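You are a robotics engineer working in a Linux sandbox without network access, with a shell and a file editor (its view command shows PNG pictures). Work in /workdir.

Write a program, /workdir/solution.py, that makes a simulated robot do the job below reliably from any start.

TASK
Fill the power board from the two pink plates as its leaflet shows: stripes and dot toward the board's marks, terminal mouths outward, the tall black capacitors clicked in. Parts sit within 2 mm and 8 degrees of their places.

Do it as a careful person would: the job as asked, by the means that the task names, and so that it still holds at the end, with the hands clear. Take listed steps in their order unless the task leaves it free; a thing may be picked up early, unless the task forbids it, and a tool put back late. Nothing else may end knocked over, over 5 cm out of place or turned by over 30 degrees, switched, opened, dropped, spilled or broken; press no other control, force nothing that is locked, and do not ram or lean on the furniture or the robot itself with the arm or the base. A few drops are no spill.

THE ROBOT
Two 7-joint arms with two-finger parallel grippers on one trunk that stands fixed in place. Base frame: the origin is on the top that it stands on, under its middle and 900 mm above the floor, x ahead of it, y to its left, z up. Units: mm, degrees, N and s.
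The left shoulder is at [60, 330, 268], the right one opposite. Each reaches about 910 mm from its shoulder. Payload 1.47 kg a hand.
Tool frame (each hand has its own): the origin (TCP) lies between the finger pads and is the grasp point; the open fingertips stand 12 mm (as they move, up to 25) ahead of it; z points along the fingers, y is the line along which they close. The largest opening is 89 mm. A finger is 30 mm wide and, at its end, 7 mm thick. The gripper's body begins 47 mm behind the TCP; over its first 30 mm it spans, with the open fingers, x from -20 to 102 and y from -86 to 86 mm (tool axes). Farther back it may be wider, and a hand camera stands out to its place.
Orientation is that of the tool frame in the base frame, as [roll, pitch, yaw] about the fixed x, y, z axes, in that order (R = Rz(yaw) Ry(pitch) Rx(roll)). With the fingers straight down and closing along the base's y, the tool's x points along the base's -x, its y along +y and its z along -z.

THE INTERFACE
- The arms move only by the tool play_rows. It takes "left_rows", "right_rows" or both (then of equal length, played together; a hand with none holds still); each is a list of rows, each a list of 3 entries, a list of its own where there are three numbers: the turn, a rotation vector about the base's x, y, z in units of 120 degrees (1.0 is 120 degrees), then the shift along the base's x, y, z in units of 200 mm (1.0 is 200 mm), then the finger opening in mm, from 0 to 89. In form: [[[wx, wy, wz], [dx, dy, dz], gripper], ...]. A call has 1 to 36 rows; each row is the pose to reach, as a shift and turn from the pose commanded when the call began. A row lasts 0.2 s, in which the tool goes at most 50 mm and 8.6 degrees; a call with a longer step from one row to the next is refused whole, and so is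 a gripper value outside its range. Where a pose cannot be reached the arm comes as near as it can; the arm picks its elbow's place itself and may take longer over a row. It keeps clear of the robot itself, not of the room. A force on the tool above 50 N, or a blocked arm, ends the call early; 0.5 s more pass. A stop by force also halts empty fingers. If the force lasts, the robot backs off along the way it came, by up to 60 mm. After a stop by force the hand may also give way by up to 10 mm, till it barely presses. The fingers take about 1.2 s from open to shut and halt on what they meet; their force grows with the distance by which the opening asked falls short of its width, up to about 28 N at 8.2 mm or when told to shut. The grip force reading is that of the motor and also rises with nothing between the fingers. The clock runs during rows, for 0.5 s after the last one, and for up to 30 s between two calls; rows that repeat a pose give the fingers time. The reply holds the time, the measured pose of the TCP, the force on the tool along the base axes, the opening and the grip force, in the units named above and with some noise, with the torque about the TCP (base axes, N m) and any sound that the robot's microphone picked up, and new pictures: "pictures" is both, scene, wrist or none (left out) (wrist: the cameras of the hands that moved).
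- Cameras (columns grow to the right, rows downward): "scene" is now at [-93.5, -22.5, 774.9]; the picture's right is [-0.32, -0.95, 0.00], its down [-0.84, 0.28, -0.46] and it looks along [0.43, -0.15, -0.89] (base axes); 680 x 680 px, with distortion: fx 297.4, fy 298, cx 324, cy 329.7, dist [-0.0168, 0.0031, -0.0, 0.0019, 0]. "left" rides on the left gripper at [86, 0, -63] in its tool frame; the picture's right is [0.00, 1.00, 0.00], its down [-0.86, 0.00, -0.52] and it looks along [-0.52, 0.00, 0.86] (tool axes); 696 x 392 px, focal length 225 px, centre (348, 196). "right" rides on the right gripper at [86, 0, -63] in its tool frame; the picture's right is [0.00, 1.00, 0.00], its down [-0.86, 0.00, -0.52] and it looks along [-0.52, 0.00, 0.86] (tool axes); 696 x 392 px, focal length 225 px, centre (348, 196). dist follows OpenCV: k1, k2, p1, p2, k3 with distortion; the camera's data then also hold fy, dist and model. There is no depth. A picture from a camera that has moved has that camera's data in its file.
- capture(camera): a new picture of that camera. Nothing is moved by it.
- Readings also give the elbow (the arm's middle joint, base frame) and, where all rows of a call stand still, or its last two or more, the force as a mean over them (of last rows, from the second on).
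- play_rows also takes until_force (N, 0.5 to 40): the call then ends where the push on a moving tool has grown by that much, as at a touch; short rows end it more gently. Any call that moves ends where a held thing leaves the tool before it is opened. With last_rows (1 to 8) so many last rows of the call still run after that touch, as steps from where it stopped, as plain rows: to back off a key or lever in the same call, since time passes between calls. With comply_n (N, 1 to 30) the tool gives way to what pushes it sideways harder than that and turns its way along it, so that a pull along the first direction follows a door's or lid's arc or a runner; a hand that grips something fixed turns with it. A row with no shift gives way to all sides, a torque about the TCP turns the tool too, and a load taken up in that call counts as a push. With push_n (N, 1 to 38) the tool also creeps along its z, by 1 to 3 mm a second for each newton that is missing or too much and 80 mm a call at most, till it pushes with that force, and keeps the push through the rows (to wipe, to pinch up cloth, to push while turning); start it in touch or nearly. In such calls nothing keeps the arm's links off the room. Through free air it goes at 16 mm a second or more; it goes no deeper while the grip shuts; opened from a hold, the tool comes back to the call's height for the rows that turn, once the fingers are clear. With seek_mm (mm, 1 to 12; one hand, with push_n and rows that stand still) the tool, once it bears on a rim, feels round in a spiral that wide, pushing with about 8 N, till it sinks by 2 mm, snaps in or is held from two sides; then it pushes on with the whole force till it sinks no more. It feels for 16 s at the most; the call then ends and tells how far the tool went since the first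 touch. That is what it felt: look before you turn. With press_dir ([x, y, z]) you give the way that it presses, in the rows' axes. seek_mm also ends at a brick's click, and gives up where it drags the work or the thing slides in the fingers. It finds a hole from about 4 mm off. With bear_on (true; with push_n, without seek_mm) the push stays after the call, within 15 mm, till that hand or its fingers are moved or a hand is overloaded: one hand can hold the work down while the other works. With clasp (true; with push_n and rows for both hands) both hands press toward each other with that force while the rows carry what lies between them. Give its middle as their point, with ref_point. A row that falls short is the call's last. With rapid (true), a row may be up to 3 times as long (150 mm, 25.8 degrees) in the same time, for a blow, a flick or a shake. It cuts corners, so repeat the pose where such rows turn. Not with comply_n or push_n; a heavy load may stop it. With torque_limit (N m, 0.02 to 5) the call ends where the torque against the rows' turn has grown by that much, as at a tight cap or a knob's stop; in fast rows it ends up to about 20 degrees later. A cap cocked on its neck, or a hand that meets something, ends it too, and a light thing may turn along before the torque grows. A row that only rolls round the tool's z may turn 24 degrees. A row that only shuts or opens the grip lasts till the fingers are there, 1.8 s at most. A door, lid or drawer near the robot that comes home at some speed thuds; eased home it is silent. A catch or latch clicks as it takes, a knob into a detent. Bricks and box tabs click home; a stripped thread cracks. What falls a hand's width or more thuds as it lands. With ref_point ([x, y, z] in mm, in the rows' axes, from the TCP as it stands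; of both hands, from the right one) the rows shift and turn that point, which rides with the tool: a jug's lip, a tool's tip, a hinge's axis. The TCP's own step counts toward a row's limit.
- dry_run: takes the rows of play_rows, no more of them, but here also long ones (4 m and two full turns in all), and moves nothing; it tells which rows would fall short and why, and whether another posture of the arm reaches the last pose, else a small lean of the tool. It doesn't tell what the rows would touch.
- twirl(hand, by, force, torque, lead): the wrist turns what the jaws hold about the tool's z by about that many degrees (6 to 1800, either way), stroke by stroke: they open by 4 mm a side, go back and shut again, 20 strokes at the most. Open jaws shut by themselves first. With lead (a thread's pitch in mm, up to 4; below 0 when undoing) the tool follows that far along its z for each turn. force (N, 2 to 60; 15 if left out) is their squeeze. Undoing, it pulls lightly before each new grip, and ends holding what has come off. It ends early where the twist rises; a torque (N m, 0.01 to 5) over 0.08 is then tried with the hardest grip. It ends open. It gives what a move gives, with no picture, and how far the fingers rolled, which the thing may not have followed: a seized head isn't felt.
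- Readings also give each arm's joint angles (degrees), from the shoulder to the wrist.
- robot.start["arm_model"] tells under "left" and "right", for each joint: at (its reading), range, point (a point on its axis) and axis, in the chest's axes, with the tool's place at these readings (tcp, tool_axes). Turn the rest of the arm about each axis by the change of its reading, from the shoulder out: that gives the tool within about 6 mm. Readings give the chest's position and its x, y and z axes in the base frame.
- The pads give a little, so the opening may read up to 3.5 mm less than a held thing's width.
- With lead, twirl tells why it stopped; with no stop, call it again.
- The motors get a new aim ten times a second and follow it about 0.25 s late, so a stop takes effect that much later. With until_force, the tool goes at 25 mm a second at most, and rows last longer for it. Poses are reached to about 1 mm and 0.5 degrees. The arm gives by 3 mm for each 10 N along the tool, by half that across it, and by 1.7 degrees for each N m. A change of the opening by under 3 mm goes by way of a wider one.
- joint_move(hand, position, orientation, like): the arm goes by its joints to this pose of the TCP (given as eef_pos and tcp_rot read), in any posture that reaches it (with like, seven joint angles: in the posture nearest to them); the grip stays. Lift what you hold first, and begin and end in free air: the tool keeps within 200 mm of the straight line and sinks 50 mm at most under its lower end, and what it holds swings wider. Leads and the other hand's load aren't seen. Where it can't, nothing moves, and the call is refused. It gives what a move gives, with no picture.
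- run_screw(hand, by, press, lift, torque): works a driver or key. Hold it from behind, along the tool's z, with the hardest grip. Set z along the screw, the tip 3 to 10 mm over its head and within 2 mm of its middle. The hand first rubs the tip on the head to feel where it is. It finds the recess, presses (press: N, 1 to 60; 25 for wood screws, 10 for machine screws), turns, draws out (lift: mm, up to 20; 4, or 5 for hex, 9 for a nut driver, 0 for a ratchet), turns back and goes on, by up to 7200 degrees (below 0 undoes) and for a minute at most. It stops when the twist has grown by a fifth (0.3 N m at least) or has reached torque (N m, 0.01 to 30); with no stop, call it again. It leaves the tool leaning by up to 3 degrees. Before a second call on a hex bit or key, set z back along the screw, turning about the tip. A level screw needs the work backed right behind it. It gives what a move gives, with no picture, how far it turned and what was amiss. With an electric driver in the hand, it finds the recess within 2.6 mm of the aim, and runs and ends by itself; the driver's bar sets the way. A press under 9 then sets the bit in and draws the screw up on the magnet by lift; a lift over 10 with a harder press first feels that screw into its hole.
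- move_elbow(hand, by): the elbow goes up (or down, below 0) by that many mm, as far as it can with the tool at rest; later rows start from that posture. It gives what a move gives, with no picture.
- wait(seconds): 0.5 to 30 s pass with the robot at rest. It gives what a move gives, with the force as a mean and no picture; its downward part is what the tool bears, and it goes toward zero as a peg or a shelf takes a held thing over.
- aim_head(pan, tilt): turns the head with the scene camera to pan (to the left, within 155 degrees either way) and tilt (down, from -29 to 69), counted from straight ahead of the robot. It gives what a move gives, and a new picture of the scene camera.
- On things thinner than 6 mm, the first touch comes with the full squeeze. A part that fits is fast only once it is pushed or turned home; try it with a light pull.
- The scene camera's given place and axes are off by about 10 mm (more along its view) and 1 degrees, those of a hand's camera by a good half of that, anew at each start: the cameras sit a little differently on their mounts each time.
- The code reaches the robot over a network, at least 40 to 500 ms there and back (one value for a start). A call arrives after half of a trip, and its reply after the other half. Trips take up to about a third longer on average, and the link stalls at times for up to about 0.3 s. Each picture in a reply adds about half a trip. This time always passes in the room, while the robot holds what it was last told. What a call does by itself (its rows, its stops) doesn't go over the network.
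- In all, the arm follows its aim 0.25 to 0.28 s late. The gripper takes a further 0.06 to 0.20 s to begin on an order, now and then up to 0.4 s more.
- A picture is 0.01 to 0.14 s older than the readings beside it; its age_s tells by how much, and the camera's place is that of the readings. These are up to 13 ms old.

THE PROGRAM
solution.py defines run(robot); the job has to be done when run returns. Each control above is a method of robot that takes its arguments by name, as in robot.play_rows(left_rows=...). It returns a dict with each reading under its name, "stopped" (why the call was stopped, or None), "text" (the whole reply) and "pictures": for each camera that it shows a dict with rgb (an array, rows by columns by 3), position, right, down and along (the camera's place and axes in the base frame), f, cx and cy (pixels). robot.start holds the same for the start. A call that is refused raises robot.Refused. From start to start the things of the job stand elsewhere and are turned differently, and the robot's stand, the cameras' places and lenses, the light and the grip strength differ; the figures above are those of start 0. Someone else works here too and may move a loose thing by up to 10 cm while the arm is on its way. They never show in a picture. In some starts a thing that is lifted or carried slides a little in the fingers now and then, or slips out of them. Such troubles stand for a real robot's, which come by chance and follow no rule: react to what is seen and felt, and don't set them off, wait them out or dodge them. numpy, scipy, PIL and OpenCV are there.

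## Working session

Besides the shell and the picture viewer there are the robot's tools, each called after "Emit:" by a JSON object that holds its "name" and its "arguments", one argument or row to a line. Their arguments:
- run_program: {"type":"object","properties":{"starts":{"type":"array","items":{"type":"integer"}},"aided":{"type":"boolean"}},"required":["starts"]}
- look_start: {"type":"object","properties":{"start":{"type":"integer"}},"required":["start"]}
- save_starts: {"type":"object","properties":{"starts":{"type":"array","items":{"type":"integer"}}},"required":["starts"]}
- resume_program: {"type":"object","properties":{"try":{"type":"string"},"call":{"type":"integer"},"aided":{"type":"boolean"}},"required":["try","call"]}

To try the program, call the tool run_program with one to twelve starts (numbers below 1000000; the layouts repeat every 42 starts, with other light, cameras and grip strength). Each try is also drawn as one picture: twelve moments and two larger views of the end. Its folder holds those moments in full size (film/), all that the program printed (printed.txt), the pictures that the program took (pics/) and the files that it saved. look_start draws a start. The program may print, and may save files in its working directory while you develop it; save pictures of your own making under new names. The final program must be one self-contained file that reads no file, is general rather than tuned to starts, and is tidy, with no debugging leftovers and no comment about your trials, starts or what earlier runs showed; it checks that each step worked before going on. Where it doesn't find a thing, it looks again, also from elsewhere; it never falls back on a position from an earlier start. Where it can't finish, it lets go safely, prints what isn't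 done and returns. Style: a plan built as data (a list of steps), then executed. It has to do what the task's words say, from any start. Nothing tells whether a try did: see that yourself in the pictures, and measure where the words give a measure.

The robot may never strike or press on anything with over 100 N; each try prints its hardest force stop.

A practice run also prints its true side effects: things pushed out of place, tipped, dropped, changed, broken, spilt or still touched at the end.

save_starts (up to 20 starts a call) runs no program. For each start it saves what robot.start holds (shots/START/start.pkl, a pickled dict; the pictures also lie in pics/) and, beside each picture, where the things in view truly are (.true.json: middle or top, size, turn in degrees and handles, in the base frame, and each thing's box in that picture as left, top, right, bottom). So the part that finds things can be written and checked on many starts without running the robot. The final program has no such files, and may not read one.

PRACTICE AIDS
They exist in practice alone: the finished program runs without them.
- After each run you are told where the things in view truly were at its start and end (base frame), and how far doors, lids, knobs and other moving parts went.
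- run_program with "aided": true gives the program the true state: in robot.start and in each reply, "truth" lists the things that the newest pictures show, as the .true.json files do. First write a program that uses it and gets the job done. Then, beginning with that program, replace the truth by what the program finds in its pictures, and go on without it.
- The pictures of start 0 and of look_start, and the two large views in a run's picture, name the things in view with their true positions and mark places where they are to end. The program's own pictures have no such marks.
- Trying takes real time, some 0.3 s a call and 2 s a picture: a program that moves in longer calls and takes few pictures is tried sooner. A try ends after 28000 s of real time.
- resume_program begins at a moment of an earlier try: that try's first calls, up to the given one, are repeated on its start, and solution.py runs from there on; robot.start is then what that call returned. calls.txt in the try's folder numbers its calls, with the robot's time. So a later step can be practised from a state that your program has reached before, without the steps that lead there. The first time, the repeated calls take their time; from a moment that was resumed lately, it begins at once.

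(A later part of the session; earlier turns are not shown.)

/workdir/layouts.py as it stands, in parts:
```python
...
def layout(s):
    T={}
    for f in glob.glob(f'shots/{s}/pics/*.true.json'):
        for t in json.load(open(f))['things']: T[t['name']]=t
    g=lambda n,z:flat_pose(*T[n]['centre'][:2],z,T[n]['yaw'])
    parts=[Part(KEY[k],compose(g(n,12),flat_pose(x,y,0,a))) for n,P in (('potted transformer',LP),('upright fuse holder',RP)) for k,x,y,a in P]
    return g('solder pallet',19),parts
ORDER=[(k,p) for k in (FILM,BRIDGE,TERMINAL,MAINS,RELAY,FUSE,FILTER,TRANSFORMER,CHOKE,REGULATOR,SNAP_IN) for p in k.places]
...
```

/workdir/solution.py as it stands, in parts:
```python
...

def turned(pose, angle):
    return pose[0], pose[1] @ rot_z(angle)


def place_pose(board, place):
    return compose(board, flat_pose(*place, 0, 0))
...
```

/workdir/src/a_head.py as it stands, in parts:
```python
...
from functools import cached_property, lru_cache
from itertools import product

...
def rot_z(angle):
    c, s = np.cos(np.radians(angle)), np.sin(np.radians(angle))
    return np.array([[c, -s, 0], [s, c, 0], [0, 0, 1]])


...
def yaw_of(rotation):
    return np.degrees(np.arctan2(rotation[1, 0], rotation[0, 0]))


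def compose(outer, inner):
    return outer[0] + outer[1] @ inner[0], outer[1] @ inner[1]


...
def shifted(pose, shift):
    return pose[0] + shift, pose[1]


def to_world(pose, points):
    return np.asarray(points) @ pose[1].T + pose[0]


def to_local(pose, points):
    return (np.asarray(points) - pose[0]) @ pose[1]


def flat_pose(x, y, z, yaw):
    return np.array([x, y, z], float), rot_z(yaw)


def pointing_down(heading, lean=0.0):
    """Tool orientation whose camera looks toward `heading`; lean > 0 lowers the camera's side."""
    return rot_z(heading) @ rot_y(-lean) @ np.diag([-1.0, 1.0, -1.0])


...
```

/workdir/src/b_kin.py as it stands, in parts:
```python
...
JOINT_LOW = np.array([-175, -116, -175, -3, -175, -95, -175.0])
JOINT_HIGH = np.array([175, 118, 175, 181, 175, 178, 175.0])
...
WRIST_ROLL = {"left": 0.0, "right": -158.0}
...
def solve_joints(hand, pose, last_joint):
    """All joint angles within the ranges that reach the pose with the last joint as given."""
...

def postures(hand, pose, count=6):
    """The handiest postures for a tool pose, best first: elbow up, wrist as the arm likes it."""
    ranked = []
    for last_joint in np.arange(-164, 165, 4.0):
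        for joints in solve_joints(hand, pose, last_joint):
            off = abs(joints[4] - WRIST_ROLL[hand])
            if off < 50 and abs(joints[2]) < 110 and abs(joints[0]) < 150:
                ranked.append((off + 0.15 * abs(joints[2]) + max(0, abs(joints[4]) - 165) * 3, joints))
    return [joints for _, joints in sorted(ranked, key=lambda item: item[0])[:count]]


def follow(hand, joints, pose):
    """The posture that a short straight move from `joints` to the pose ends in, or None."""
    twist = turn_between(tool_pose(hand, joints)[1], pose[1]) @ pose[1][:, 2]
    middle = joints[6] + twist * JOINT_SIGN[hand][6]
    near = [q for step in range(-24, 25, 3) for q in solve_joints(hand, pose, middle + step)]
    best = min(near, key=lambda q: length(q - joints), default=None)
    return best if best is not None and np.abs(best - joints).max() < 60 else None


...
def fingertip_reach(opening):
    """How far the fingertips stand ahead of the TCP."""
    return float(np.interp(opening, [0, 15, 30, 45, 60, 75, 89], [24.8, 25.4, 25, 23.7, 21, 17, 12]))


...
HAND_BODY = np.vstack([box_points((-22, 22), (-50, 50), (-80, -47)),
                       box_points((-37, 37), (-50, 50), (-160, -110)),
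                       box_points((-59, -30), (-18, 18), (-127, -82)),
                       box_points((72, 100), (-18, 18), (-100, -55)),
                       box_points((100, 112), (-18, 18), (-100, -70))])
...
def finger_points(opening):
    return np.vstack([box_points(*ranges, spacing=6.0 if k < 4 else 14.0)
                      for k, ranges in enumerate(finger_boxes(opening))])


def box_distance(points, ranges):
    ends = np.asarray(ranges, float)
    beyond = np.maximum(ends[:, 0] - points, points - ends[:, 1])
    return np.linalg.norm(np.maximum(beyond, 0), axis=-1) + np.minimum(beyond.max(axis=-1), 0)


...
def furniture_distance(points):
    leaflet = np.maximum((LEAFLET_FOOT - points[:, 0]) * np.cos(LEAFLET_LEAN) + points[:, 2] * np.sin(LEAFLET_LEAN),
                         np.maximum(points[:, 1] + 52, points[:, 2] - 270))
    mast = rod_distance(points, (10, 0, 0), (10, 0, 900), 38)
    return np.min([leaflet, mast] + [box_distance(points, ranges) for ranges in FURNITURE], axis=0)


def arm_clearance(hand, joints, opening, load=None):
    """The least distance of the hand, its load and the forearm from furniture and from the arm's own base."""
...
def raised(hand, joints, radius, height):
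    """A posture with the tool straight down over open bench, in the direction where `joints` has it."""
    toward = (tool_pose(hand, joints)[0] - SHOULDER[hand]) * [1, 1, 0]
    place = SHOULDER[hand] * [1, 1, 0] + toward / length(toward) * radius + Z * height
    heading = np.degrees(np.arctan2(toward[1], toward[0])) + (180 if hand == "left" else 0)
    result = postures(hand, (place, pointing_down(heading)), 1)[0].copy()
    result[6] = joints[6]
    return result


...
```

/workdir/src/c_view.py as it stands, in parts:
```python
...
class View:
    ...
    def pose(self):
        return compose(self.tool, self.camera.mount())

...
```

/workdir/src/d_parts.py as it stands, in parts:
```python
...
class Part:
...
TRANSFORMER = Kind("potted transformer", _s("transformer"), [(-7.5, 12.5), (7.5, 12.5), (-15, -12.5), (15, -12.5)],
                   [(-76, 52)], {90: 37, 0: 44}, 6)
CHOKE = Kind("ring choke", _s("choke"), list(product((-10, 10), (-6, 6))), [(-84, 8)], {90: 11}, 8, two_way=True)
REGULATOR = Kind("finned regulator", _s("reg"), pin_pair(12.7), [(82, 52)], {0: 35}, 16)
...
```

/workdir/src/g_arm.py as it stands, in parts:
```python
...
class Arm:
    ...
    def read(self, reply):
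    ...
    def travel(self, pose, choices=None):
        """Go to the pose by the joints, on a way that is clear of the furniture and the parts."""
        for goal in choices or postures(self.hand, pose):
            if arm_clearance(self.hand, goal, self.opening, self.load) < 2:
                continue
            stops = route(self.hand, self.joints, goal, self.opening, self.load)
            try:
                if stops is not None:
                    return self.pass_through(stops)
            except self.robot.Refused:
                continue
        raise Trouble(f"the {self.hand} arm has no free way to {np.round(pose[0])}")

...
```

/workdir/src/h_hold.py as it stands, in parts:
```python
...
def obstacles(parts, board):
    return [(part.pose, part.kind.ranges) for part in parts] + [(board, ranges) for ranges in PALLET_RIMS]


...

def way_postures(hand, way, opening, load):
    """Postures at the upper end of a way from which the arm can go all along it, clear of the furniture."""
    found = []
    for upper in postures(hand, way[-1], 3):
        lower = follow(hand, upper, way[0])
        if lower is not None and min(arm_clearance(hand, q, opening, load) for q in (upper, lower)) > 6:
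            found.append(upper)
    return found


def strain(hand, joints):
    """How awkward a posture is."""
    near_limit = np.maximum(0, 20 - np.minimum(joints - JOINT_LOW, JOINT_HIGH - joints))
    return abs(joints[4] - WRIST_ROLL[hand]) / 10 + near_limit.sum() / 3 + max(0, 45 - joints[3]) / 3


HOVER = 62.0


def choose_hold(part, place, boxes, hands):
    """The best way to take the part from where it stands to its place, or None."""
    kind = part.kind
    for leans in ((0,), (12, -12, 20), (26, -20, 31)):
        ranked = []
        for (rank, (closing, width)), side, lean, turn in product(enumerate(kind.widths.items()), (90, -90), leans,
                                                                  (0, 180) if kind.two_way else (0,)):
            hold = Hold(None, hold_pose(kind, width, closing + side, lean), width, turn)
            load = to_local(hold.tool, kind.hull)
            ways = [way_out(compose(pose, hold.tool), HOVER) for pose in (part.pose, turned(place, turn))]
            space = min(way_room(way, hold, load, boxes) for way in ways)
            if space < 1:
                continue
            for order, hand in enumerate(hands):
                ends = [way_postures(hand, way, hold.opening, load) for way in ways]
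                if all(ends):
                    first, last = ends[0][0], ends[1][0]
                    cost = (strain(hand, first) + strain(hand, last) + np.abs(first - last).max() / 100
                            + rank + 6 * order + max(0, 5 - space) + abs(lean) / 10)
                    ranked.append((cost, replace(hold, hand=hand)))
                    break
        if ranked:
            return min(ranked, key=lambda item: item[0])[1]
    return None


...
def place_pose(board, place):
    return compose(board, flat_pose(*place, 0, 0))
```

```bash
cd /workdir && export OMP_NUM_THREADS=1 OPENBLAS_NUM_THREADS=1 && python - <<'E'
s=open('src/b_kin.py').read()
old=s[s.index("def postures"):s.index("def follow")]
s=s.replace(old,'''def strain(hand, joints):
    """How awkward a posture is: wrist rolled from how the arm likes it, elbow swung out, joints near their ends."""
    near_limit = np.maximum(0, 18 - np.minimum(joints - JOINT_LOW, JOINT_HIGH - joints))
    return abs(joints[4] - WRIST_ROLL[hand]) / 15 + (joints[2] / 70) ** 2 + near_limit.sum() / 3


def postures(hand, pose, near=None):
    """Distinct postures for a tool pose, first those that are handy and close to the posture `near`."""
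    def cost(joints):
        return strain(hand, joints) + (0 if near is None else np.abs(joints - near)[:6].max() / 50)

    found = [joints for last_joint in np.arange(-164, 165, 4.0) for joints in solve_joints(hand, pose, last_joint)
             if abs(joints[2]) < 110 and abs(joints[0]) < 150 and abs(joints[4] - WRIST_ROLL[hand]) < 150]
    distinct = []
    for joints in sorted(found, key=cost):
        if all(np.abs(joints - other).max() > 12 for other in distinct):
            distinct.append(joints)
    return distinct


''')
s=s.replace("postures(hand, (place, pointing_down(heading)), 1)[0].copy()","postures(hand, (place, pointing_down(heading)), joints)[0].copy()")
open('src/b_kin.py','w').write(s)
s=open('src/h_hold.py').read()
old=s[s.index("def way_postures"):s.index("HOVER =")]
s=s.replace(old,'''def way_postures(hand, way, opening, load, near=None):
    """Postures at the upper end of a way from which the arm can go all along it, clear of the furniture."""
    for upper in postures(hand, way[-1], near):
        if arm_clearance(hand, upper, opening, load) > 6:
            lower = follow(hand, upper, way[0])
            if lower is not None and arm_clearance(hand, lower, opening, load) > 6:
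                yield upper


''')
s=s.replace('''                ends = [way_postures(hand, way, hold.opening, load) for way in ways]
                if all(ends):
                    first, last = ends[0][0], ends[1][0]
''','''                first = next(way_postures(hand, ways[0], hold.opening, load), None)
                last = None if first is None else next(way_postures(hand, ways[1], hold.opening, load, first), None)
                if last is not None:
''').replace("ranked.append((cost, replace(hold, hand=hand)))","ranked.append((cost, replace(hold, hand=hand),first,last))").replace('''        if ranked:
            return min(ranked, key=lambda item: item[0])[1]''','''        if ranked and min(item[0] for item in ranked) < 9 or leans[0] == 26 and ranked:
            if DEBUG: print([np.round(x) for x in min(ranked, key=lambda item: item[0])[2:]],round(min(item[0] for item in ranked),1))
            return min(ranked, key=lambda item: item[0])[1]''').replace('''    for leans in ((0,), (12, -12, 20), (26, -20, 31)):
        ranked = []
''','''    ranked = []
    for leans in ((0,), (12, -12, 20), (26, -20, 31)):
''')
open('src/h_hold.py','w').write(s)
s=open('src/g_arm.py').read()
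s=s.replace('''        for goal in choices or postures(self.hand, pose):
            if arm_clearance(self.hand, goal, self.opening, self.load) < 2:
                continue
''','''        choices = choices or (joints for joints in postures(self.hand, pose, self.joints)
                              if arm_clearance(self.hand, joints, self.opening, self.load) > 6)
        for goal in islice(choices, 5):
''')
open('src/g_arm.py','w').write(s)
s=open('src/a_head.py').read().replace("import product","import islice, product");open('src/a_head.py','w').write(s)
E
cat > t_a.py <<'E'
from layouts import *
import sys,dev
dev.DEBUG=True
for s in map(int,sys.argv[1:]):
    board,parts=layout(s)
    for p in parts[:2]:
        k=p.kind;place=place_pose(board,k.places[0]);t=time.time()
        others=[q for q in parts if q.kind in (CHOKE,REGULATOR) and q is not p] if k is TRANSFORMER else [Part(a,place_pose(board,b)) for a,b in ORDER[:14]]
        h=choose_hold(p,place,obstacles(others,board),('left','right'))
        print('   ',s,k.name,h and '%s%d/%d'%(h.hand[0],round(yaw_of(h.tool[1]@np.diag([-1,1,-1]))),round(np.degrees(np.arcsin(-h.tool[1][2,0])))),'%.0fs'%(time.time()-t))
E
python t_a.py 14 16 17 23 > /tmp/a.txt & python t_a.py 15 7 30 10 >/tmp/b.txt; wait; cat /tmp/a.txt /tmp/b.txt | sed 's/array//g; s/  */ /g'
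```

```text
 14 potted transformer None 2s
[([ 55., -5., -15., 146., -10., 27., -156.]), ([ 77., 44., -17., 74., 1., 59., -112.])] 2.7
 14 finned regulator l90/12 0s
[([-20., -12., 72., 159., 54., -4., 156.]), ([-12., 21., 63., 138., 1., 7., 140.])] 9.1
 16 potted transformer l0/31 2s
[([ 89., 1., -44., 140., -8., 28., -152.]), ([ 77., 52., -16., 60., 1., 65., -108.])] 3.0
 16 finned regulator l90/12 1s
 17 potted transformer None 2s
[([ -37., -18., 87., 147., -2., 15., -132.]), ([ 80., 47., -10., 71., -21., 55., -100.])] 6.8
 17 finned regulator l90/26 1s
[([ 13., -11., 27., 157., -13., 15., -144.]), ([ 9., 25., 45., 118., -2., 33., 124.])] 6.2
 23 potted transformer l0/20 1s
[([ -5., -2., 53., 142., -10., 30., -140.]), ([ 79., 43., -11., 75., -3., 55., -124.])] 3.5
 23 finned regulator l90/12 0s
[([ -24., -18., 67., 158., 1., 10., -140.]), ([-13., 18., 65., 137., -0., 14., 140.])] 7.3
 15 potted transformer l0/26 2s
[([ -36., -20., 86., 147., 1., 16., -132.]), ([ 89., 42., -21., 81., -14., 53., -96.])] 6.5
 15 finned regulator l90/26 1s
[([ -15., -16., 57., 155., -3., 19., -132.]), ([ 10., 21., 46., 124., -0., 28., 132.])] 5.9
 7 potted transformer l0/20 1s
[([ -38., -16., 87., 144., 1., 25., -128.]), ([ 84., 41., -13., 80., -12., 52., -108.])] 5.7
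 7 finned regulator l90/20 1s
[([ -19., -20., 64., 157., 16., 18., -152.]), ([ 12., 15., 42., 130., -1., 21., 152.])] 7.4
 30 potted transformer l0/20 1s
[([ -43., -8., 88., 140., -1., 31., -136.]), ([ 74., 51., -14., 61., -1., 66., -104.])] 4.1
 30 finned regulator l90/12 0s
[([ -10., -10., 48., 150., -1., 28., -136.]), ([ 27., 18., 29., 120., -2., 35., 144.])] 4.9
 10 potted transformer l0/12 1s
[([ -34., -16., 83., 145., -1., 26., -124.]), ([ 89., 44., -24., 77., -3., 54., -108.])] 5.0
 10 finned regulator l90/20 1s
```

```bash
cd /workdir && export OMP_NUM_THREADS=1 OPENBLAS_NUM_THREADS=1 && cat > src/h_hold.py <<'E'
# ---------------------------------------------------------------- choosing how to hold a part

FINGER_PLAY = 4.0
HOVER = 60.0
PALLET_RIMS = [((side * 124 - 5, side * 124 + 5), (-98, 98), (-19, 6)) for side in (1, -1)]
PALLET_RIMS += [((side * 114 - 7, side * 114 + 7), (v - 5, v + 5), (0, 7)) for side in (1, -1) for v in (31, -46)]


@dataclass
class Hold:
    """A way to take a part: the tool's pose in the part's frame, the fingers' opening, the part's turn on its place."""
    tool: tuple
    width: float
    turn: float
    hand: str = None

    @property
    def opening(self):
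        return self.width + 2 * FINGER_PLAY


def hold_pose(kind, width, heading, lean):
    rotation = pointing_down(heading, lean)
    height = kind.grip_height + 15 * abs(np.sin(np.radians(lean))) - 6 * rotation[2, 2]
    return Z * height - rotation[:, 2] * (fingertip_reach(width) - 6), rotation


def obstacles(parts, board):
    return [(part.pose, part.kind.ranges) for part in parts] + [(board, ranges) for ranges in PALLET_RIMS]


def room(points, boxes):
    return min(box_distance(to_local(pose, points), ranges).min() for pose, ranges in boxes)


@dataclass
class Way:
    """A free way to a tool pose: the offset from it at which the hand hovers, and the arm's posture there."""
    hover: np.ndarray
    joints: np.ndarray
    room: float


def ways_to(hand, tool, opening, load, boxes, near=None):
    """Free ways down to a tool pose, straight or along the fingers; the last stretch, for the pins, is upright."""
    points = to_world(tool, np.vstack([HAND_BODY, finger_points(round(opening)), load]))
    for slant in {0: 0, round(tool[1][2, 2] + 1, 3): 1}.values() if tool[1][2, 2] > -0.999 else (0,):
        hover = Z * HOVER + slant * (HOVER - PINS_FREE) * tool[1][:, 2] / tool[1][2, 2] * (1, 1, 0)
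        offsets = [0 * Z] + [Z * PINS_FREE + share * (hover - Z * PINS_FREE) for share in np.linspace(0, 1, 5)]
        space = room(np.vstack([points + offset for offset in offsets]), boxes)
        if space < 1 or furniture_distance(np.vstack([points, points + hover])).min() < 5:
            continue
        for upper in postures(hand, shifted(tool, hover), near):
            if arm_clearance(hand, upper, opening, load) > 5:
                lower = follow(hand, upper, tool)
                if lower is not None and arm_clearance(hand, lower, opening, load) > 5:
                    yield Way(hover, upper, space)


def choose_hold(part, place, boxes, hands):
    """The best way to take the part from where it stands to its place, or None."""
    kind, ranked = part.kind, []
    for leans in ((0,), (12, -12, 20), (25, -20, 30)):
        for (rank, (closing, width)), side, lean, turn in product(enumerate(kind.widths.items()), (90, -90), leans,
                                                                  (0, 180) if kind.two_way else (0,)):
            hold = Hold(hold_pose(kind, width, closing + side, lean), width, turn)
            load = to_local(hold.tool, kind.hull)
            for order, hand in enumerate(hands):
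                least = rank + 6 * order + abs(lean) / 10
                if any(cost < least + 1.5 for cost, _ in ranked):
                    break
                first = next(ways_to(hand, compose(part.pose, hold.tool), hold.opening, load, boxes), None)
                last = first and next(ways_to(hand, compose(turned(place, turn), hold.tool), hold.opening, load, boxes,
                                              first.joints), None)
                if last:
                    cost = (least + strain(hand, first.joints) + strain(hand, last.joints)
                            + np.abs(first.joints - last.joints).max() / 100 + max(0, 5 - min(first.room, last.room)))
                    if DEBUG: print(hand,closing+side,lean,first.joints.round(),last.joints.round(),first.hover.round(),last.hover.round(),round(cost,1))
                    ranked.append((cost, replace(hold, hand=hand)))
                    break
        if any(cost < 9 for cost, _ in ranked):
            break
    return min(ranked, key=lambda item: item[0])[1] if ranked else None


def place_pose(board, place):
    return compose(board, flat_pose(*place, 0, 0))


E
python - <<'E'
s=open('src/h_hold.py').read()
s=s.replace("    for slant in {0: 0, round(tool[1][2, 2] + 1, 3): 1}.values() if tool[1][2, 2] > -0.999 else (0,):","    for slant in (0, 1) if tool[1][2, 2] > -0.995 else (0,):").replace("HOVER = 60.0\n","HOVER = 60.0\nPINS_FREE = 11.0\n")
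open('src/h_hold.py','w').write(s)
s=open('src/a_head.py').read()
s=s.replace("def to_world","def turned(pose, angle):\n    return pose[0], pose[1] @ rot_z(angle)\n\n\ndef to_world")
open('src/a_head.py','w').write(s)
E
python t_a.py 14 16 17 23 > /tmp/a.txt & python t_a.py 15 7 30 10 >/tmp/b.txt; wait; cat /tmp/a.txt  | sed 's/array//g; s/  */ /g; s/\.//g'; grep -v '\[' /tmp/b.txt
```

```text
 14 potted transformer None 1s
left 90 12 [ 72 -3 -31 144 -10 27 -156] [ 75 45 -15 72 -1 59 -112] [ 0 0 60] [ 0 0 60] 29
 14 finned regulator l90/12 0s
left 0 30 [ 7 -7 21 157 -64 -0 -112] [ 2 22 52 132 -1 9 144] [-26 12 60] [ 0 0 60] 105
 16 potted transformer l0/30 1s
left 90 12 [ 50 3 -5 138 -8 28 -152] [ 75 53 -13 59 -1 66 -108] [ 0 0 60] [ 0 0 60] 27
 16 finned regulator l90/12 0s
left 0 25 [ -41 -14 81 152 -0 9 -144] [ 10 27 44 119 -2 23 136] [ 0 0 60] [ 0 0 60] 72
 17 potted transformer l0/25 1s
left 90 20 [ 122 14 -76 139 2 22 -140] [ 74 51 -8 62 -14 59 -108] [ 0 0 60] [ 0 0 60] 50
 17 finned regulator l90/20 0s
left 0 12 [ 13 -4 25 147 -7 25 -152] [ 33 25 24 110 -1 40 128] [ 0 0 60] [ 0 0 60] 48
left 0 20 [ 16 -6 21 153 -20 15 -140] [ 17 26 39 115 1 33 124] [ 0 0 60] [ 0 0 60] 64
 23 potted transformer l0/12 0s
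left 90 0 [ 54 7 -9 130 1 44 -152] [ 67 53 3 56 -2 71 -128] [ 0 0 60] [ 0 0 60] 10
 23 finned regulator l90/0 0s
    15 potted transformer l0/25 1s
    15 finned regulator l90/25 1s
    7 potted transformer l0/20 0s
    7 finned regulator l90/20 0s
    30 potted transformer l0/12 0s
    30 finned regulator l90/12 0s
    10 potted transformer l0/12 0s
    10 finned regulator l90/20 0s
```

```bash
cd /workdir && ls && wc -l src/*.py && cat build.py dbg.py
```

```text
build.py
cal008.pkl
cams009.pkl
dbg.py
dev.py
exp1.py
exp2.py
exp3.py
geo.py
kin.py
layouts.py
lib0.py
lib1.py
montage.py
pics
prep011.pkl
prep011.py
runs
shots
solution.py
src
src_old
start0
t_a.py
t_cal.py
t_cal2.py
t_col.py
t_dims.py
t_find.py
v
   87 src/a_head.py
  220 src/b_kin.py
  109 src/c_view.py
  177 src/d_parts.py
   95 src/e_board.py
  100 src/f_fit.py
  109 src/f_look.py
   84 src/g_arm.py
   90 src/h_hold.py
 1071 total
"""build.py [extra files]: solution.py = src/[a-h]*.py + extras"""
import sys,glob
open('solution.py','w').write(''.join(open(f).read() for f in sorted(glob.glob('src/*.py'))+sys.argv[1:]))


# ---- development logging
import pickle as _pk
_read=Arm.read;_look=Arm.look;_views=[]
def _r(s,rep):
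    _read(s,rep)
    ex={k:v for k,v in rep.items() if k not in s.robot.start and 'mean' not in k and 'allow' not in k and 'so far' not in k and 'stopped' not in k and k!='truth'}
    print('   ',s.hand[0],rep['time'],np.round(s.pose[0],1),'q',np.round(s.joints).astype(int),'F',np.round(s.force,1),'g',s.opening,rep[s.hand+'_finger_force'],(rep['stopped'] or '')[:90],ex or '')
def _l(s):
    v=_look(s);_pk.dump(dict(hand=s.hand,rgb=v.rgb.astype(np.uint8),tool=v.tool,opening=v.opening,error=s.camera.error,f=v.focal,cx=v.centre[0],cy=v.centre[1],time=s.reply['time']),open('view%03d.pkl'%len(_views),'wb'));print('    VIEW',len(_views));_views.append(0);return v
Arm.read=_r;Arm.look=_l
```

```bash
cd /workdir && cat src/a_head.py src/b_kin.py src/c_view.py
```

```text
"""Fill the power board from the two pink plates in the order of its leaflet.

Lengths are in mm, angles in degrees, forces in N. A pose is a pair (position, rotation matrix).
"""
from dataclasses import dataclass, field, replace
from functools import cached_property, lru_cache
from itertools import islice, product

import cv2
import numpy as np
from scipy.ndimage import distance_transform_edt
from scipy.optimize import least_squares
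from scipy.spatial.transform import Rotation

X, Y, Z = np.eye(3)


class Trouble(Exception):
    """A step did not work."""


# ---------------------------------------------------------------- geometry

def rot_z(angle):
    c, s = np.cos(np.radians(angle)), np.sin(np.radians(angle))
    return np.array([[c, -s, 0], [s, c, 0], [0, 0, 1]])


def rot_y(angle):
    c, s = np.cos(np.radians(angle)), np.sin(np.radians(angle))
    return np.array([[c, 0, s], [0, 1, 0], [-s, 0, c]])


def rot_vec(vector):
    return cv2.Rodrigues(np.radians(np.asarray(vector, float)))[0]


def turn_between(first, second):
    """The rotation vector that takes the first orientation to the second."""
    return Rotation.from_matrix(second @ first.T).as_rotvec(degrees=True)


def wrap(angle):
    return (np.asarray(angle) + 180) % 360 - 180


def yaw_of(rotation):
    return np.degrees(np.arctan2(rotation[1, 0], rotation[0, 0]))


def compose(outer, inner):
    return outer[0] + outer[1] @ inner[0], outer[1] @ inner[1]


def invert(pose):
    return -pose[1].T @ pose[0], pose[1].T


def shifted(pose, shift):
    return pose[0] + shift, pose[1]


def turned(pose, angle):
    return pose[0], pose[1] @ rot_z(angle)


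def to_world(pose, points):
    return np.asarray(points) @ pose[1].T + pose[0]


def to_local(pose, points):
    return (np.asarray(points) - pose[0]) @ pose[1]


def flat_pose(x, y, z, yaw):
    return np.array([x, y, z], float), rot_z(yaw)


def pointing_down(heading, lean=0.0):
    """Tool orientation whose camera looks toward `heading`; lean > 0 lowers the camera's side."""
    return rot_z(heading) @ rot_y(-lean) @ np.diag([-1.0, 1.0, -1.0])


def length(vector):
    return float(np.linalg.norm(vector))


# ---------------------------------------------------------------- the arms' kinematics

SHOULDER = {"left": np.array([60.0, 330.0, 268.0]), "right": np.array([60.0, -330.0, 268.0])}
JOINT_SIGN = {"left": np.array([-1, 1, -1, 1, -1, 1, -1]), "right": np.ones(7)}
JOINT_LOW = np.array([-175, -116, -175, -3, -175, -95, -175.0])
JOINT_HIGH = np.array([175, 118, 175, 181, 175, 178, 175.0])
UPPER_ARM = np.array([52.5, 0, 293])
FOREARM = np.array([-77.5, 0, 342.5])
WRIST_TO_TCP = np.array([-76, 0, 246.7])
# The right arm works close to its own base, which it reaches only with the wrist turned over.
WRIST_ROLL = {"left": 0.0, "right": -158.0}


def arm_frames(hand, joints):
    """Poses of the shoulder, upper arm, forearm, wrist and tool."""
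    q = np.asarray(joints) * JOINT_SIGN[hand]
    shoulder = SHOULDER[hand], rot_z(q[0])
    upper = SHOULDER[hand], shoulder[1] @ rot_y(q[1]) @ rot_z(q[2])
    fore = to_world(upper, UPPER_ARM), upper[1] @ rot_y(q[3])
    wrist = to_world(fore, FOREARM), fore[1] @ rot_z(q[4]) @ rot_y(q[5])
    return shoulder, upper, fore, wrist, (to_world(wrist, WRIST_TO_TCP), wrist[1] @ rot_z(q[6] + 180))


def tool_pose(hand, joints):
    return arm_frames(hand, joints)[-1]


def solve_joints(hand, pose, last_joint):
    """All joint angles within the ranges that reach the pose with the last joint as given."""
    sign = JOINT_SIGN[hand]
    wrist = pose[1] @ rot_z(-180 - last_joint * sign[6])
    reach = wrist.T @ (pose[0] - SHOULDER[hand]) - WRIST_TO_TCP
    upper, fore = length(UPPER_ARM), length(FOREARM)
    bend = (reach @ reach - upper ** 2 - fore ** 2) / (2 * upper * fore)
    if abs(bend) > 1:
        return []
    q4 = np.degrees(np.arccos(bend) + np.arctan2(*UPPER_ARM[::2]) - np.arctan2(*FOREARM[::2]))
    span = rot_y(-q4) @ UPPER_ARM + FOREARM
    ratio = span[2] / np.hypot(*reach[::2])
    if abs(ratio) > 1:
        return []
    found = []
    for branch in (1, -1):
        q6 = np.degrees(branch * np.arccos(ratio) - np.arctan2(*reach[::2]))
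        turned = rot_y(q6) @ reach
        q5 = np.degrees(np.arctan2(span[1], span[0]) - np.arctan2(turned[1], turned[0]))
        arm = wrist @ rot_y(-q6) @ rot_z(-q5) @ rot_y(-q4)
        for side in (1, -1):
            q1, q2, q3 = np.degrees([np.arctan2(side * arm[1, 2], side * arm[0, 2]),
                                     side * np.arccos(np.clip(arm[2, 2], -1, 1)),
                                     np.arctan2(side * arm[2, 1], -side * arm[2, 0])])
            joints = wrap(np.array([q1, q2, q3, 0, q5, q6, 0]) * sign)
            joints[3], joints[6] = q4, last_joint
            if np.all(joints > JOINT_LOW + 2) and np.all(joints < JOINT_HIGH - 2):
                found.append(joints)
    return found


def strain(hand, joints):
    """How awkward a posture is: wrist rolled from how the arm likes it, elbow swung out, joints near their ends."""
    near_limit = np.maximum(0, 18 - np.minimum(joints - JOINT_LOW, JOINT_HIGH - joints))
    return abs(joints[4] - WRIST_ROLL[hand]) / 15 + (joints[2] / 70) ** 2 + near_limit.sum() / 3


def postures(hand, pose, near=None):
    """Distinct postures for a tool pose, first those that are handy and close to the posture `near`."""
    def cost(joints):
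        return strain(hand, joints) + (0 if near is None else np.abs(joints - near)[:6].max() / 50)

    found = [joints for last_joint in np.arange(-164, 165, 4.0) for joints in solve_joints(hand, pose, last_joint)
             if abs(joints[2]) < 110 and abs(joints[0]) < 150 and abs(joints[4] - WRIST_ROLL[hand]) < 150]
    distinct = []
    for joints in sorted(found, key=cost):
        if all(np.abs(joints - other).max() > 12 for other in distinct):
            distinct.append(joints)
    return distinct


def follow(hand, joints, pose):
    """The posture that a short straight move from `joints` to the pose ends in, or None."""
    twist = turn_between(tool_pose(hand, joints)[1], pose[1]) @ pose[1][:, 2]
    middle = joints[6] + twist * JOINT_SIGN[hand][6]
    near = [q for step in range(-24, 25, 3) for q in solve_joints(hand, pose, middle + step)]
    best = min(near, key=lambda q: length(q - joints), default=None)
    return best if best is not None and np.abs(best - joints).max() < 60 else None


# ---------------------------------------------------------------- keeping clear of things

def box_points(x, y, z, spacing=14.0):
    """Points on the faces of a box given by three (low, high) ranges."""
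    axes = [np.linspace(*ends, int(np.ceil((ends[1] - ends[0]) / spacing)) + 1) for ends in (x, y, z)]
    points = np.array(list(product(*axes)))
    ends = np.array([x, y, z])
    return points[np.any((points == ends[:, 0]) | (points == ends[:, 1]), axis=1)]


def fingertip_reach(opening):
    """How far the fingertips stand ahead of the TCP."""
    return float(np.interp(opening, [0, 15, 30, 45, 60, 75, 89], [24.8, 25.4, 25, 23.7, 21, 17, 12]))


def finger_boxes(opening):
    """Ranges in the tool frame that the two fingers fill, from their tips back."""
    tip, gap = fingertip_reach(opening), opening / 2
    pieces = ((0, 7, 9, 0), (0, 14, 42, 9), (0, 28, 58, 42), (0, 51, 85, 58))
    return [((-15.5, 15.5), tuple(sorted((side * (gap + inner), side * (gap + outer)))), (tip - back, tip - front))
            for inner, outer, back, front in pieces for side in (1, -1)]


HAND_BODY = np.vstack([box_points((-22, 22), (-50, 50), (-80, -47)),
                       box_points((-37, 37), (-50, 50), (-160, -110)),
                       box_points((-59, -30), (-18, 18), (-127, -82)),
                       box_points((72, 100), (-18, 18), (-100, -55)),
                       box_points((100, 112), (-18, 18), (-100, -70))])


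@lru_cache(maxsize=None)
def finger_points(opening):
    return np.vstack([box_points(*ranges, spacing=6.0 if k < 4 else 14.0)
                      for k, ranges in enumerate(finger_boxes(opening))])


def box_distance(points, ranges):
    ends = np.asarray(ranges, float)
    beyond = np.maximum(ends[:, 0] - points, points - ends[:, 1])
    return np.linalg.norm(np.maximum(beyond, 0), axis=-1) + np.minimum(beyond.max(axis=-1), 0)


def rod_distance(points, first, second, radius):
    axis = np.subtract(second, first)
    share = np.clip((points - first) @ axis / (axis @ axis), 0, 1)
    return np.linalg.norm(points - first - share[:, None] * axis, axis=-1) - radius


# Keep-out zones of the work place: the shelf, its side wall, the bins under it, the leaflet, the head's mast.
FURNITURE = (((448, 900), (-52, 900), (136, 160)),
             ((448, 900), (-52, 10), (0, 232)),
             ((510, 900), (-52, 900), (0, 200)),
             ((-70, 102), (-30, 30), (60, 112)),
             ((-50, 75), (-60, 60), (0, 60)))
LEAFLET_FOOT, LEAFLET_LEAN = 445.0, np.radians(30)


def furniture_distance(points):
    leaflet = np.maximum((LEAFLET_FOOT - points[:, 0]) * np.cos(LEAFLET_LEAN) + points[:, 2] * np.sin(LEAFLET_LEAN),
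                         np.maximum(points[:, 1] + 52, points[:, 2] - 270))
    mast = rod_distance(points, (10, 0, 0), (10, 0, 900), 38)
    return np.min([leaflet, mast] + [box_distance(points, ranges) for ranges in FURNITURE], axis=0)


def arm_clearance(hand, joints, opening, load=None):
    """The least distance of the hand, its load and the forearm from furniture and from the arm's own base."""
    shoulder, upper, fore, wrist, tool = arm_frames(hand, joints)
    local = [HAND_BODY, finger_points(round(opening))] + ([] if load is None else [load])
    links = np.vstack([to_world(wrist, [(0, -15, 0), (0, 35, 0), (0, -35, 0), (-76, 0, 0), (-76, 0, 60)]),
                       to_world(fore, [(0, 0, 0), (-77.5, 0, 90), (-77.5, 0, 180), (-77.5, 0, 260)])])
    points = np.vstack([to_world(tool, np.vstack(local)), links])
    radii = np.r_[np.zeros(len(points) - len(links)), [52, 45, 45, 45, 40, 70, 52, 50, 50]]
    own = points[:-4]
    base = np.minimum(rod_distance(own, SHOULDER[hand] * [1, 1, 0], SHOULDER[hand], 52),
                      rod_distance(own, *to_world(shoulder, [(0, -45, 0), (0, 45, 0)]), 52))
    base = np.minimum(base, rod_distance(own, *to_world(upper, [(0, 0, 0), (0, 0, 200)]), 52))
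    return min((furniture_distance(points) - radii).min(), (base - radii[:-4]).min())


def lowest_point(hand, joints, opening, load=None):
    local = [HAND_BODY, finger_points(round(opening))] + ([] if load is None else [load])
    return to_world(tool_pose(hand, joints), np.vstack(local))[:, 2].min()


TALLEST_THING = 62.0


def leg_is_free(hand, start, goal, opening, load):
    """Whether a move by the joints comes hardly nearer to anything than its ends are."""
    shares = np.linspace(0, 1, int(np.abs(goal - start).max() / 7) + 3)
    path = [start + share * (goal - start) for share in shares]
    for measure, wanted in ((lowest_point, TALLEST_THING + 8), (arm_clearance, 15.0)):
        first, last = (min(wanted, measure(hand, q, opening, load) - 3) for q in (start, goal))
        for share, q in zip(shares[1:-1], path[1:-1]):
            if measure(hand, q, opening, load) < min(wanted, first + 40 * share, last + 40 * (1 - share)):
                return False
    return True


def raised(hand, joints, radius, height):
    """A posture with the tool straight down over open bench, in the direction where `joints` has it."""
    toward = (tool_pose(hand, joints)[0] - SHOULDER[hand]) * [1, 1, 0]
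    place = SHOULDER[hand] * [1, 1, 0] + toward / length(toward) * radius + Z * height
    heading = np.degrees(np.arctan2(toward[1], toward[0])) + (180 if hand == "left" else 0)
    result = postures(hand, (place, pointing_down(heading)), joints)[0].copy()
    result[6] = joints[6]
    return result


def route(hand, start, goal, opening, load=None):
    """Postures to pass on a free way from one posture to another, or None."""
    if leg_is_free(hand, start, goal, opening, load):
        return [goal]
    for radius, height in ((300, 170), (260, 230), (360, 230), (300, 320)):
        first, last = (raised(hand, q, radius, height) for q in (start, goal))
        for stops in ([first], [last], [(first + last) / 2], [first, last]):
            chain = [start] + stops + [goal]
            if all(leg_is_free(hand, a, b, opening, load) for a, b in zip(chain, chain[1:])):
                return chain[1:]
    return None


def split_leg(hand, start, goal):
    """Cut a move by the joints into pieces in which the tool stays near a straight line."""
    places = np.array([tool_pose(hand, start + share * (goal - start))[0] for share in np.linspace(0, 1, 7)])
    stray = rod_distance(places, places[0], places[-1] + 1e-3, 0).max()
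    sink = min(places[0, 2], places[-1, 2]) - places[:, 2].min()
    if stray < 90 and sink < 20 and np.abs(goal - start)[:6].max() < 120:
        return [goal]
    middle = (start + goal) / 2
    return split_leg(hand, start, middle) + split_leg(hand, middle, goal)


# ---------------------------------------------------------------- pictures

# Ranges of log(red / green), log(blue / green) and log brightness, once the plates' pink is scaled to PINK.
COLOURS = {
    "pink": ((0.36, 0.46), (0.08, 0.16), (4.3, 5.2)),
    "black": ((0.0, 0.45), (-0.1, 0.14), (0.0, 4.22)),
    "dark": ((-0.1, 0.45), (-0.3, 0.14), (0.0, 3.75)),
    "grey": ((0.0, 0.25), (0.0, 0.09), (4.1, 5.1)),
    "white": ((-0.02, 0.26), (-0.03, 0.09), (4.6, 6.0)),
    "mirror": ((0.02, 0.35), (0.02, 0.14), (4.2, 6.0)),
    "steel": ((0.02, 0.34), (0.02, 0.14), (3.5, 6.0)),
    "blue": ((-0.4, 0.08), (0.33, 0.56), (3.6, 5.0)),
    "brown": ((0.36, 0.65), (-0.32, -0.08), (4.0, 4.85)),
    "copper": ((0.25, 0.85), (-1.05, -0.25), (3.5, 4.8)),
    "green": ((-0.52, -0.03), (-0.55, -0.25), (3.9, 5.1)),
    "orange": ((0.5, 0.82), (-0.66, -0.24), (4.0, 5.1)),
    "purple": ((0.22, 0.55), (0.28, 0.72), (3.8, 4.75)),
    "red": ((0.7, 1.2), (-0.1, 0.1), (4.3, 4.8)),
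    "yellow": ((0.16, 0.42), (-1.15, -0.55), (4.1, 5.15)),
}
COLOUR_SLACK = np.array([0.06, 0.08, 0.2], np.float32)
PINK = np.array([160, 100, 115], np.float32)
CAMERA_MOUNT = np.array([86.0, 0, -63]), np.array([[0, 1, 0], [-0.8555, 0, -0.5178], [-0.5178, 0, 0.8555]]).T
CAMERA_DOUBT = np.array([6.0, 6.0, 6.0, 0.6, 0.6, 0.6, 0.7])


@dataclass
class Camera:
    """A hand's camera and its errors as learnt from the board: the mount's shift and turn, per cent of focal length."""
    error: np.ndarray = field(default_factory=lambda: np.zeros(7))
    pink: np.ndarray = field(default_factory=PINK.copy)

    def mount(self):
        return compose(CAMERA_MOUNT, (self.error[:3], rot_vec(self.error[3:6])))


class View:
    """One picture of a hand's camera and the tool pose at which it was taken."""

    def __init__(self, picture, tool, opening, camera):
        self.rgb = picture["rgb"].astype(np.float32)
        self.given_focal, self.centre = picture["f"], np.array([picture["cx"], picture["cy"]])
        self.tool, self.opening, self.camera = tool, opening, camera

    @property
    def pose(self):
        return compose(self.tool, self.camera.mount())

    @property
    def focal(self):
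        return self.given_focal * (1 + self.camera.error[6] / 100)

    def project(self, points):
        local = to_local(self.pose, points)
        return local[..., :2] / np.maximum(local[..., 2:], 1.0) * self.focal + self.centre

    def rays(self, pixels):
        flat = (np.asarray(pixels, float) - self.centre) / self.focal
        return np.concatenate([flat, np.ones(flat.shape[:-1] + (1,))], axis=-1) @ self.pose[1].T

    def on_level(self, pixels, height):
        origin, rays = self.pose[0], self.rays(pixels)
        return origin + rays * (height - origin[2]) / np.minimum(rays[..., 2:], -1e-3)

    def inside(self, pixels, margin=1):
        return np.all((pixels >= margin) & (pixels <= np.array(self.rgb.shape[1::-1]) - 1 - margin), axis=-1)

    def sample(self, pixels):
        """Colours at a 2-D array of pixel positions."""
        pixels = pixels.astype(np.float32)
        return cv2.remap(self.rgb, pixels[..., 0], pixels[..., 1], cv2.INTER_CUBIC, borderMode=cv2.BORDER_REPLICATE)

    @cached_property
    def pinkish(self):
        red, green, blue = np.moveaxis(self.rgb + 1, -1, 0)
        return (red > 1.3 * green) & (red < 2.1 * green) & (blue > 0.98 * green) & (blue < 0.88 * red) & (red > 50)

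    @cached_property
    def colours(self):
        """For each pixel how well it fits each of the COLOURS, and last whether the fingers leave it free."""
        if self.pinkish.mean() > 0.01:
            self.camera.pink = np.median(self.rgb[self.pinkish], axis=0)
        logs = np.log(self.rgb * (PINK / self.camera.pink) + 15)
        traits = np.dstack([logs[..., 0] - logs[..., 1], logs[..., 2] - logs[..., 1], logs.mean(axis=2)])
        free = np.zeros(traits.shape[:2], np.uint8)
        free[1:-1, 1:-1] = 1
        for ranges in finger_boxes(self.opening):
            corners = self.project(to_world(self.tool, list(product(*ranges))))
            cv2.fillConvexPoly(free, cv2.convexHull(np.round(corners).astype(np.int32)), 0)
        excess = [(np.maximum(low - traits, traits - high) / COLOUR_SLACK).max(axis=2)
                  for low, high in (np.float32(ranges).T for ranges in COLOURS.values())]
        return np.array([np.clip(1 - beyond, 0, 1) * free for beyond in excess] + [free], np.float32)

    def colour_at(self, points, colour):
        """The entries of `colours` where the points show."""
        pixels = np.clip(self.project(points) + 0.5, 0, np.array(self.rgb.shape[1::-1]) - 1).astype(int)
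        return self.colours[colour, pixels[..., 1], pixels[..., 0]], self.colours[-1, pixels[..., 1], pixels[..., 0]]


def grid(half_x, half_y, step):
    """A level grid of points about the origin; columns run along x, rows along y."""
    xs, ys = (np.arange(-round(half / step), round(half / step) + 1) * step for half in (half_x, half_y))
    return np.stack(np.broadcast_arrays(xs[None, :], ys[:, None], 0.0), axis=-1)


def peak_offset(before, peak, after):
    return 0.5 * (before - after) / np.minimum(before + after - 2 * peak, -1e-6)
```

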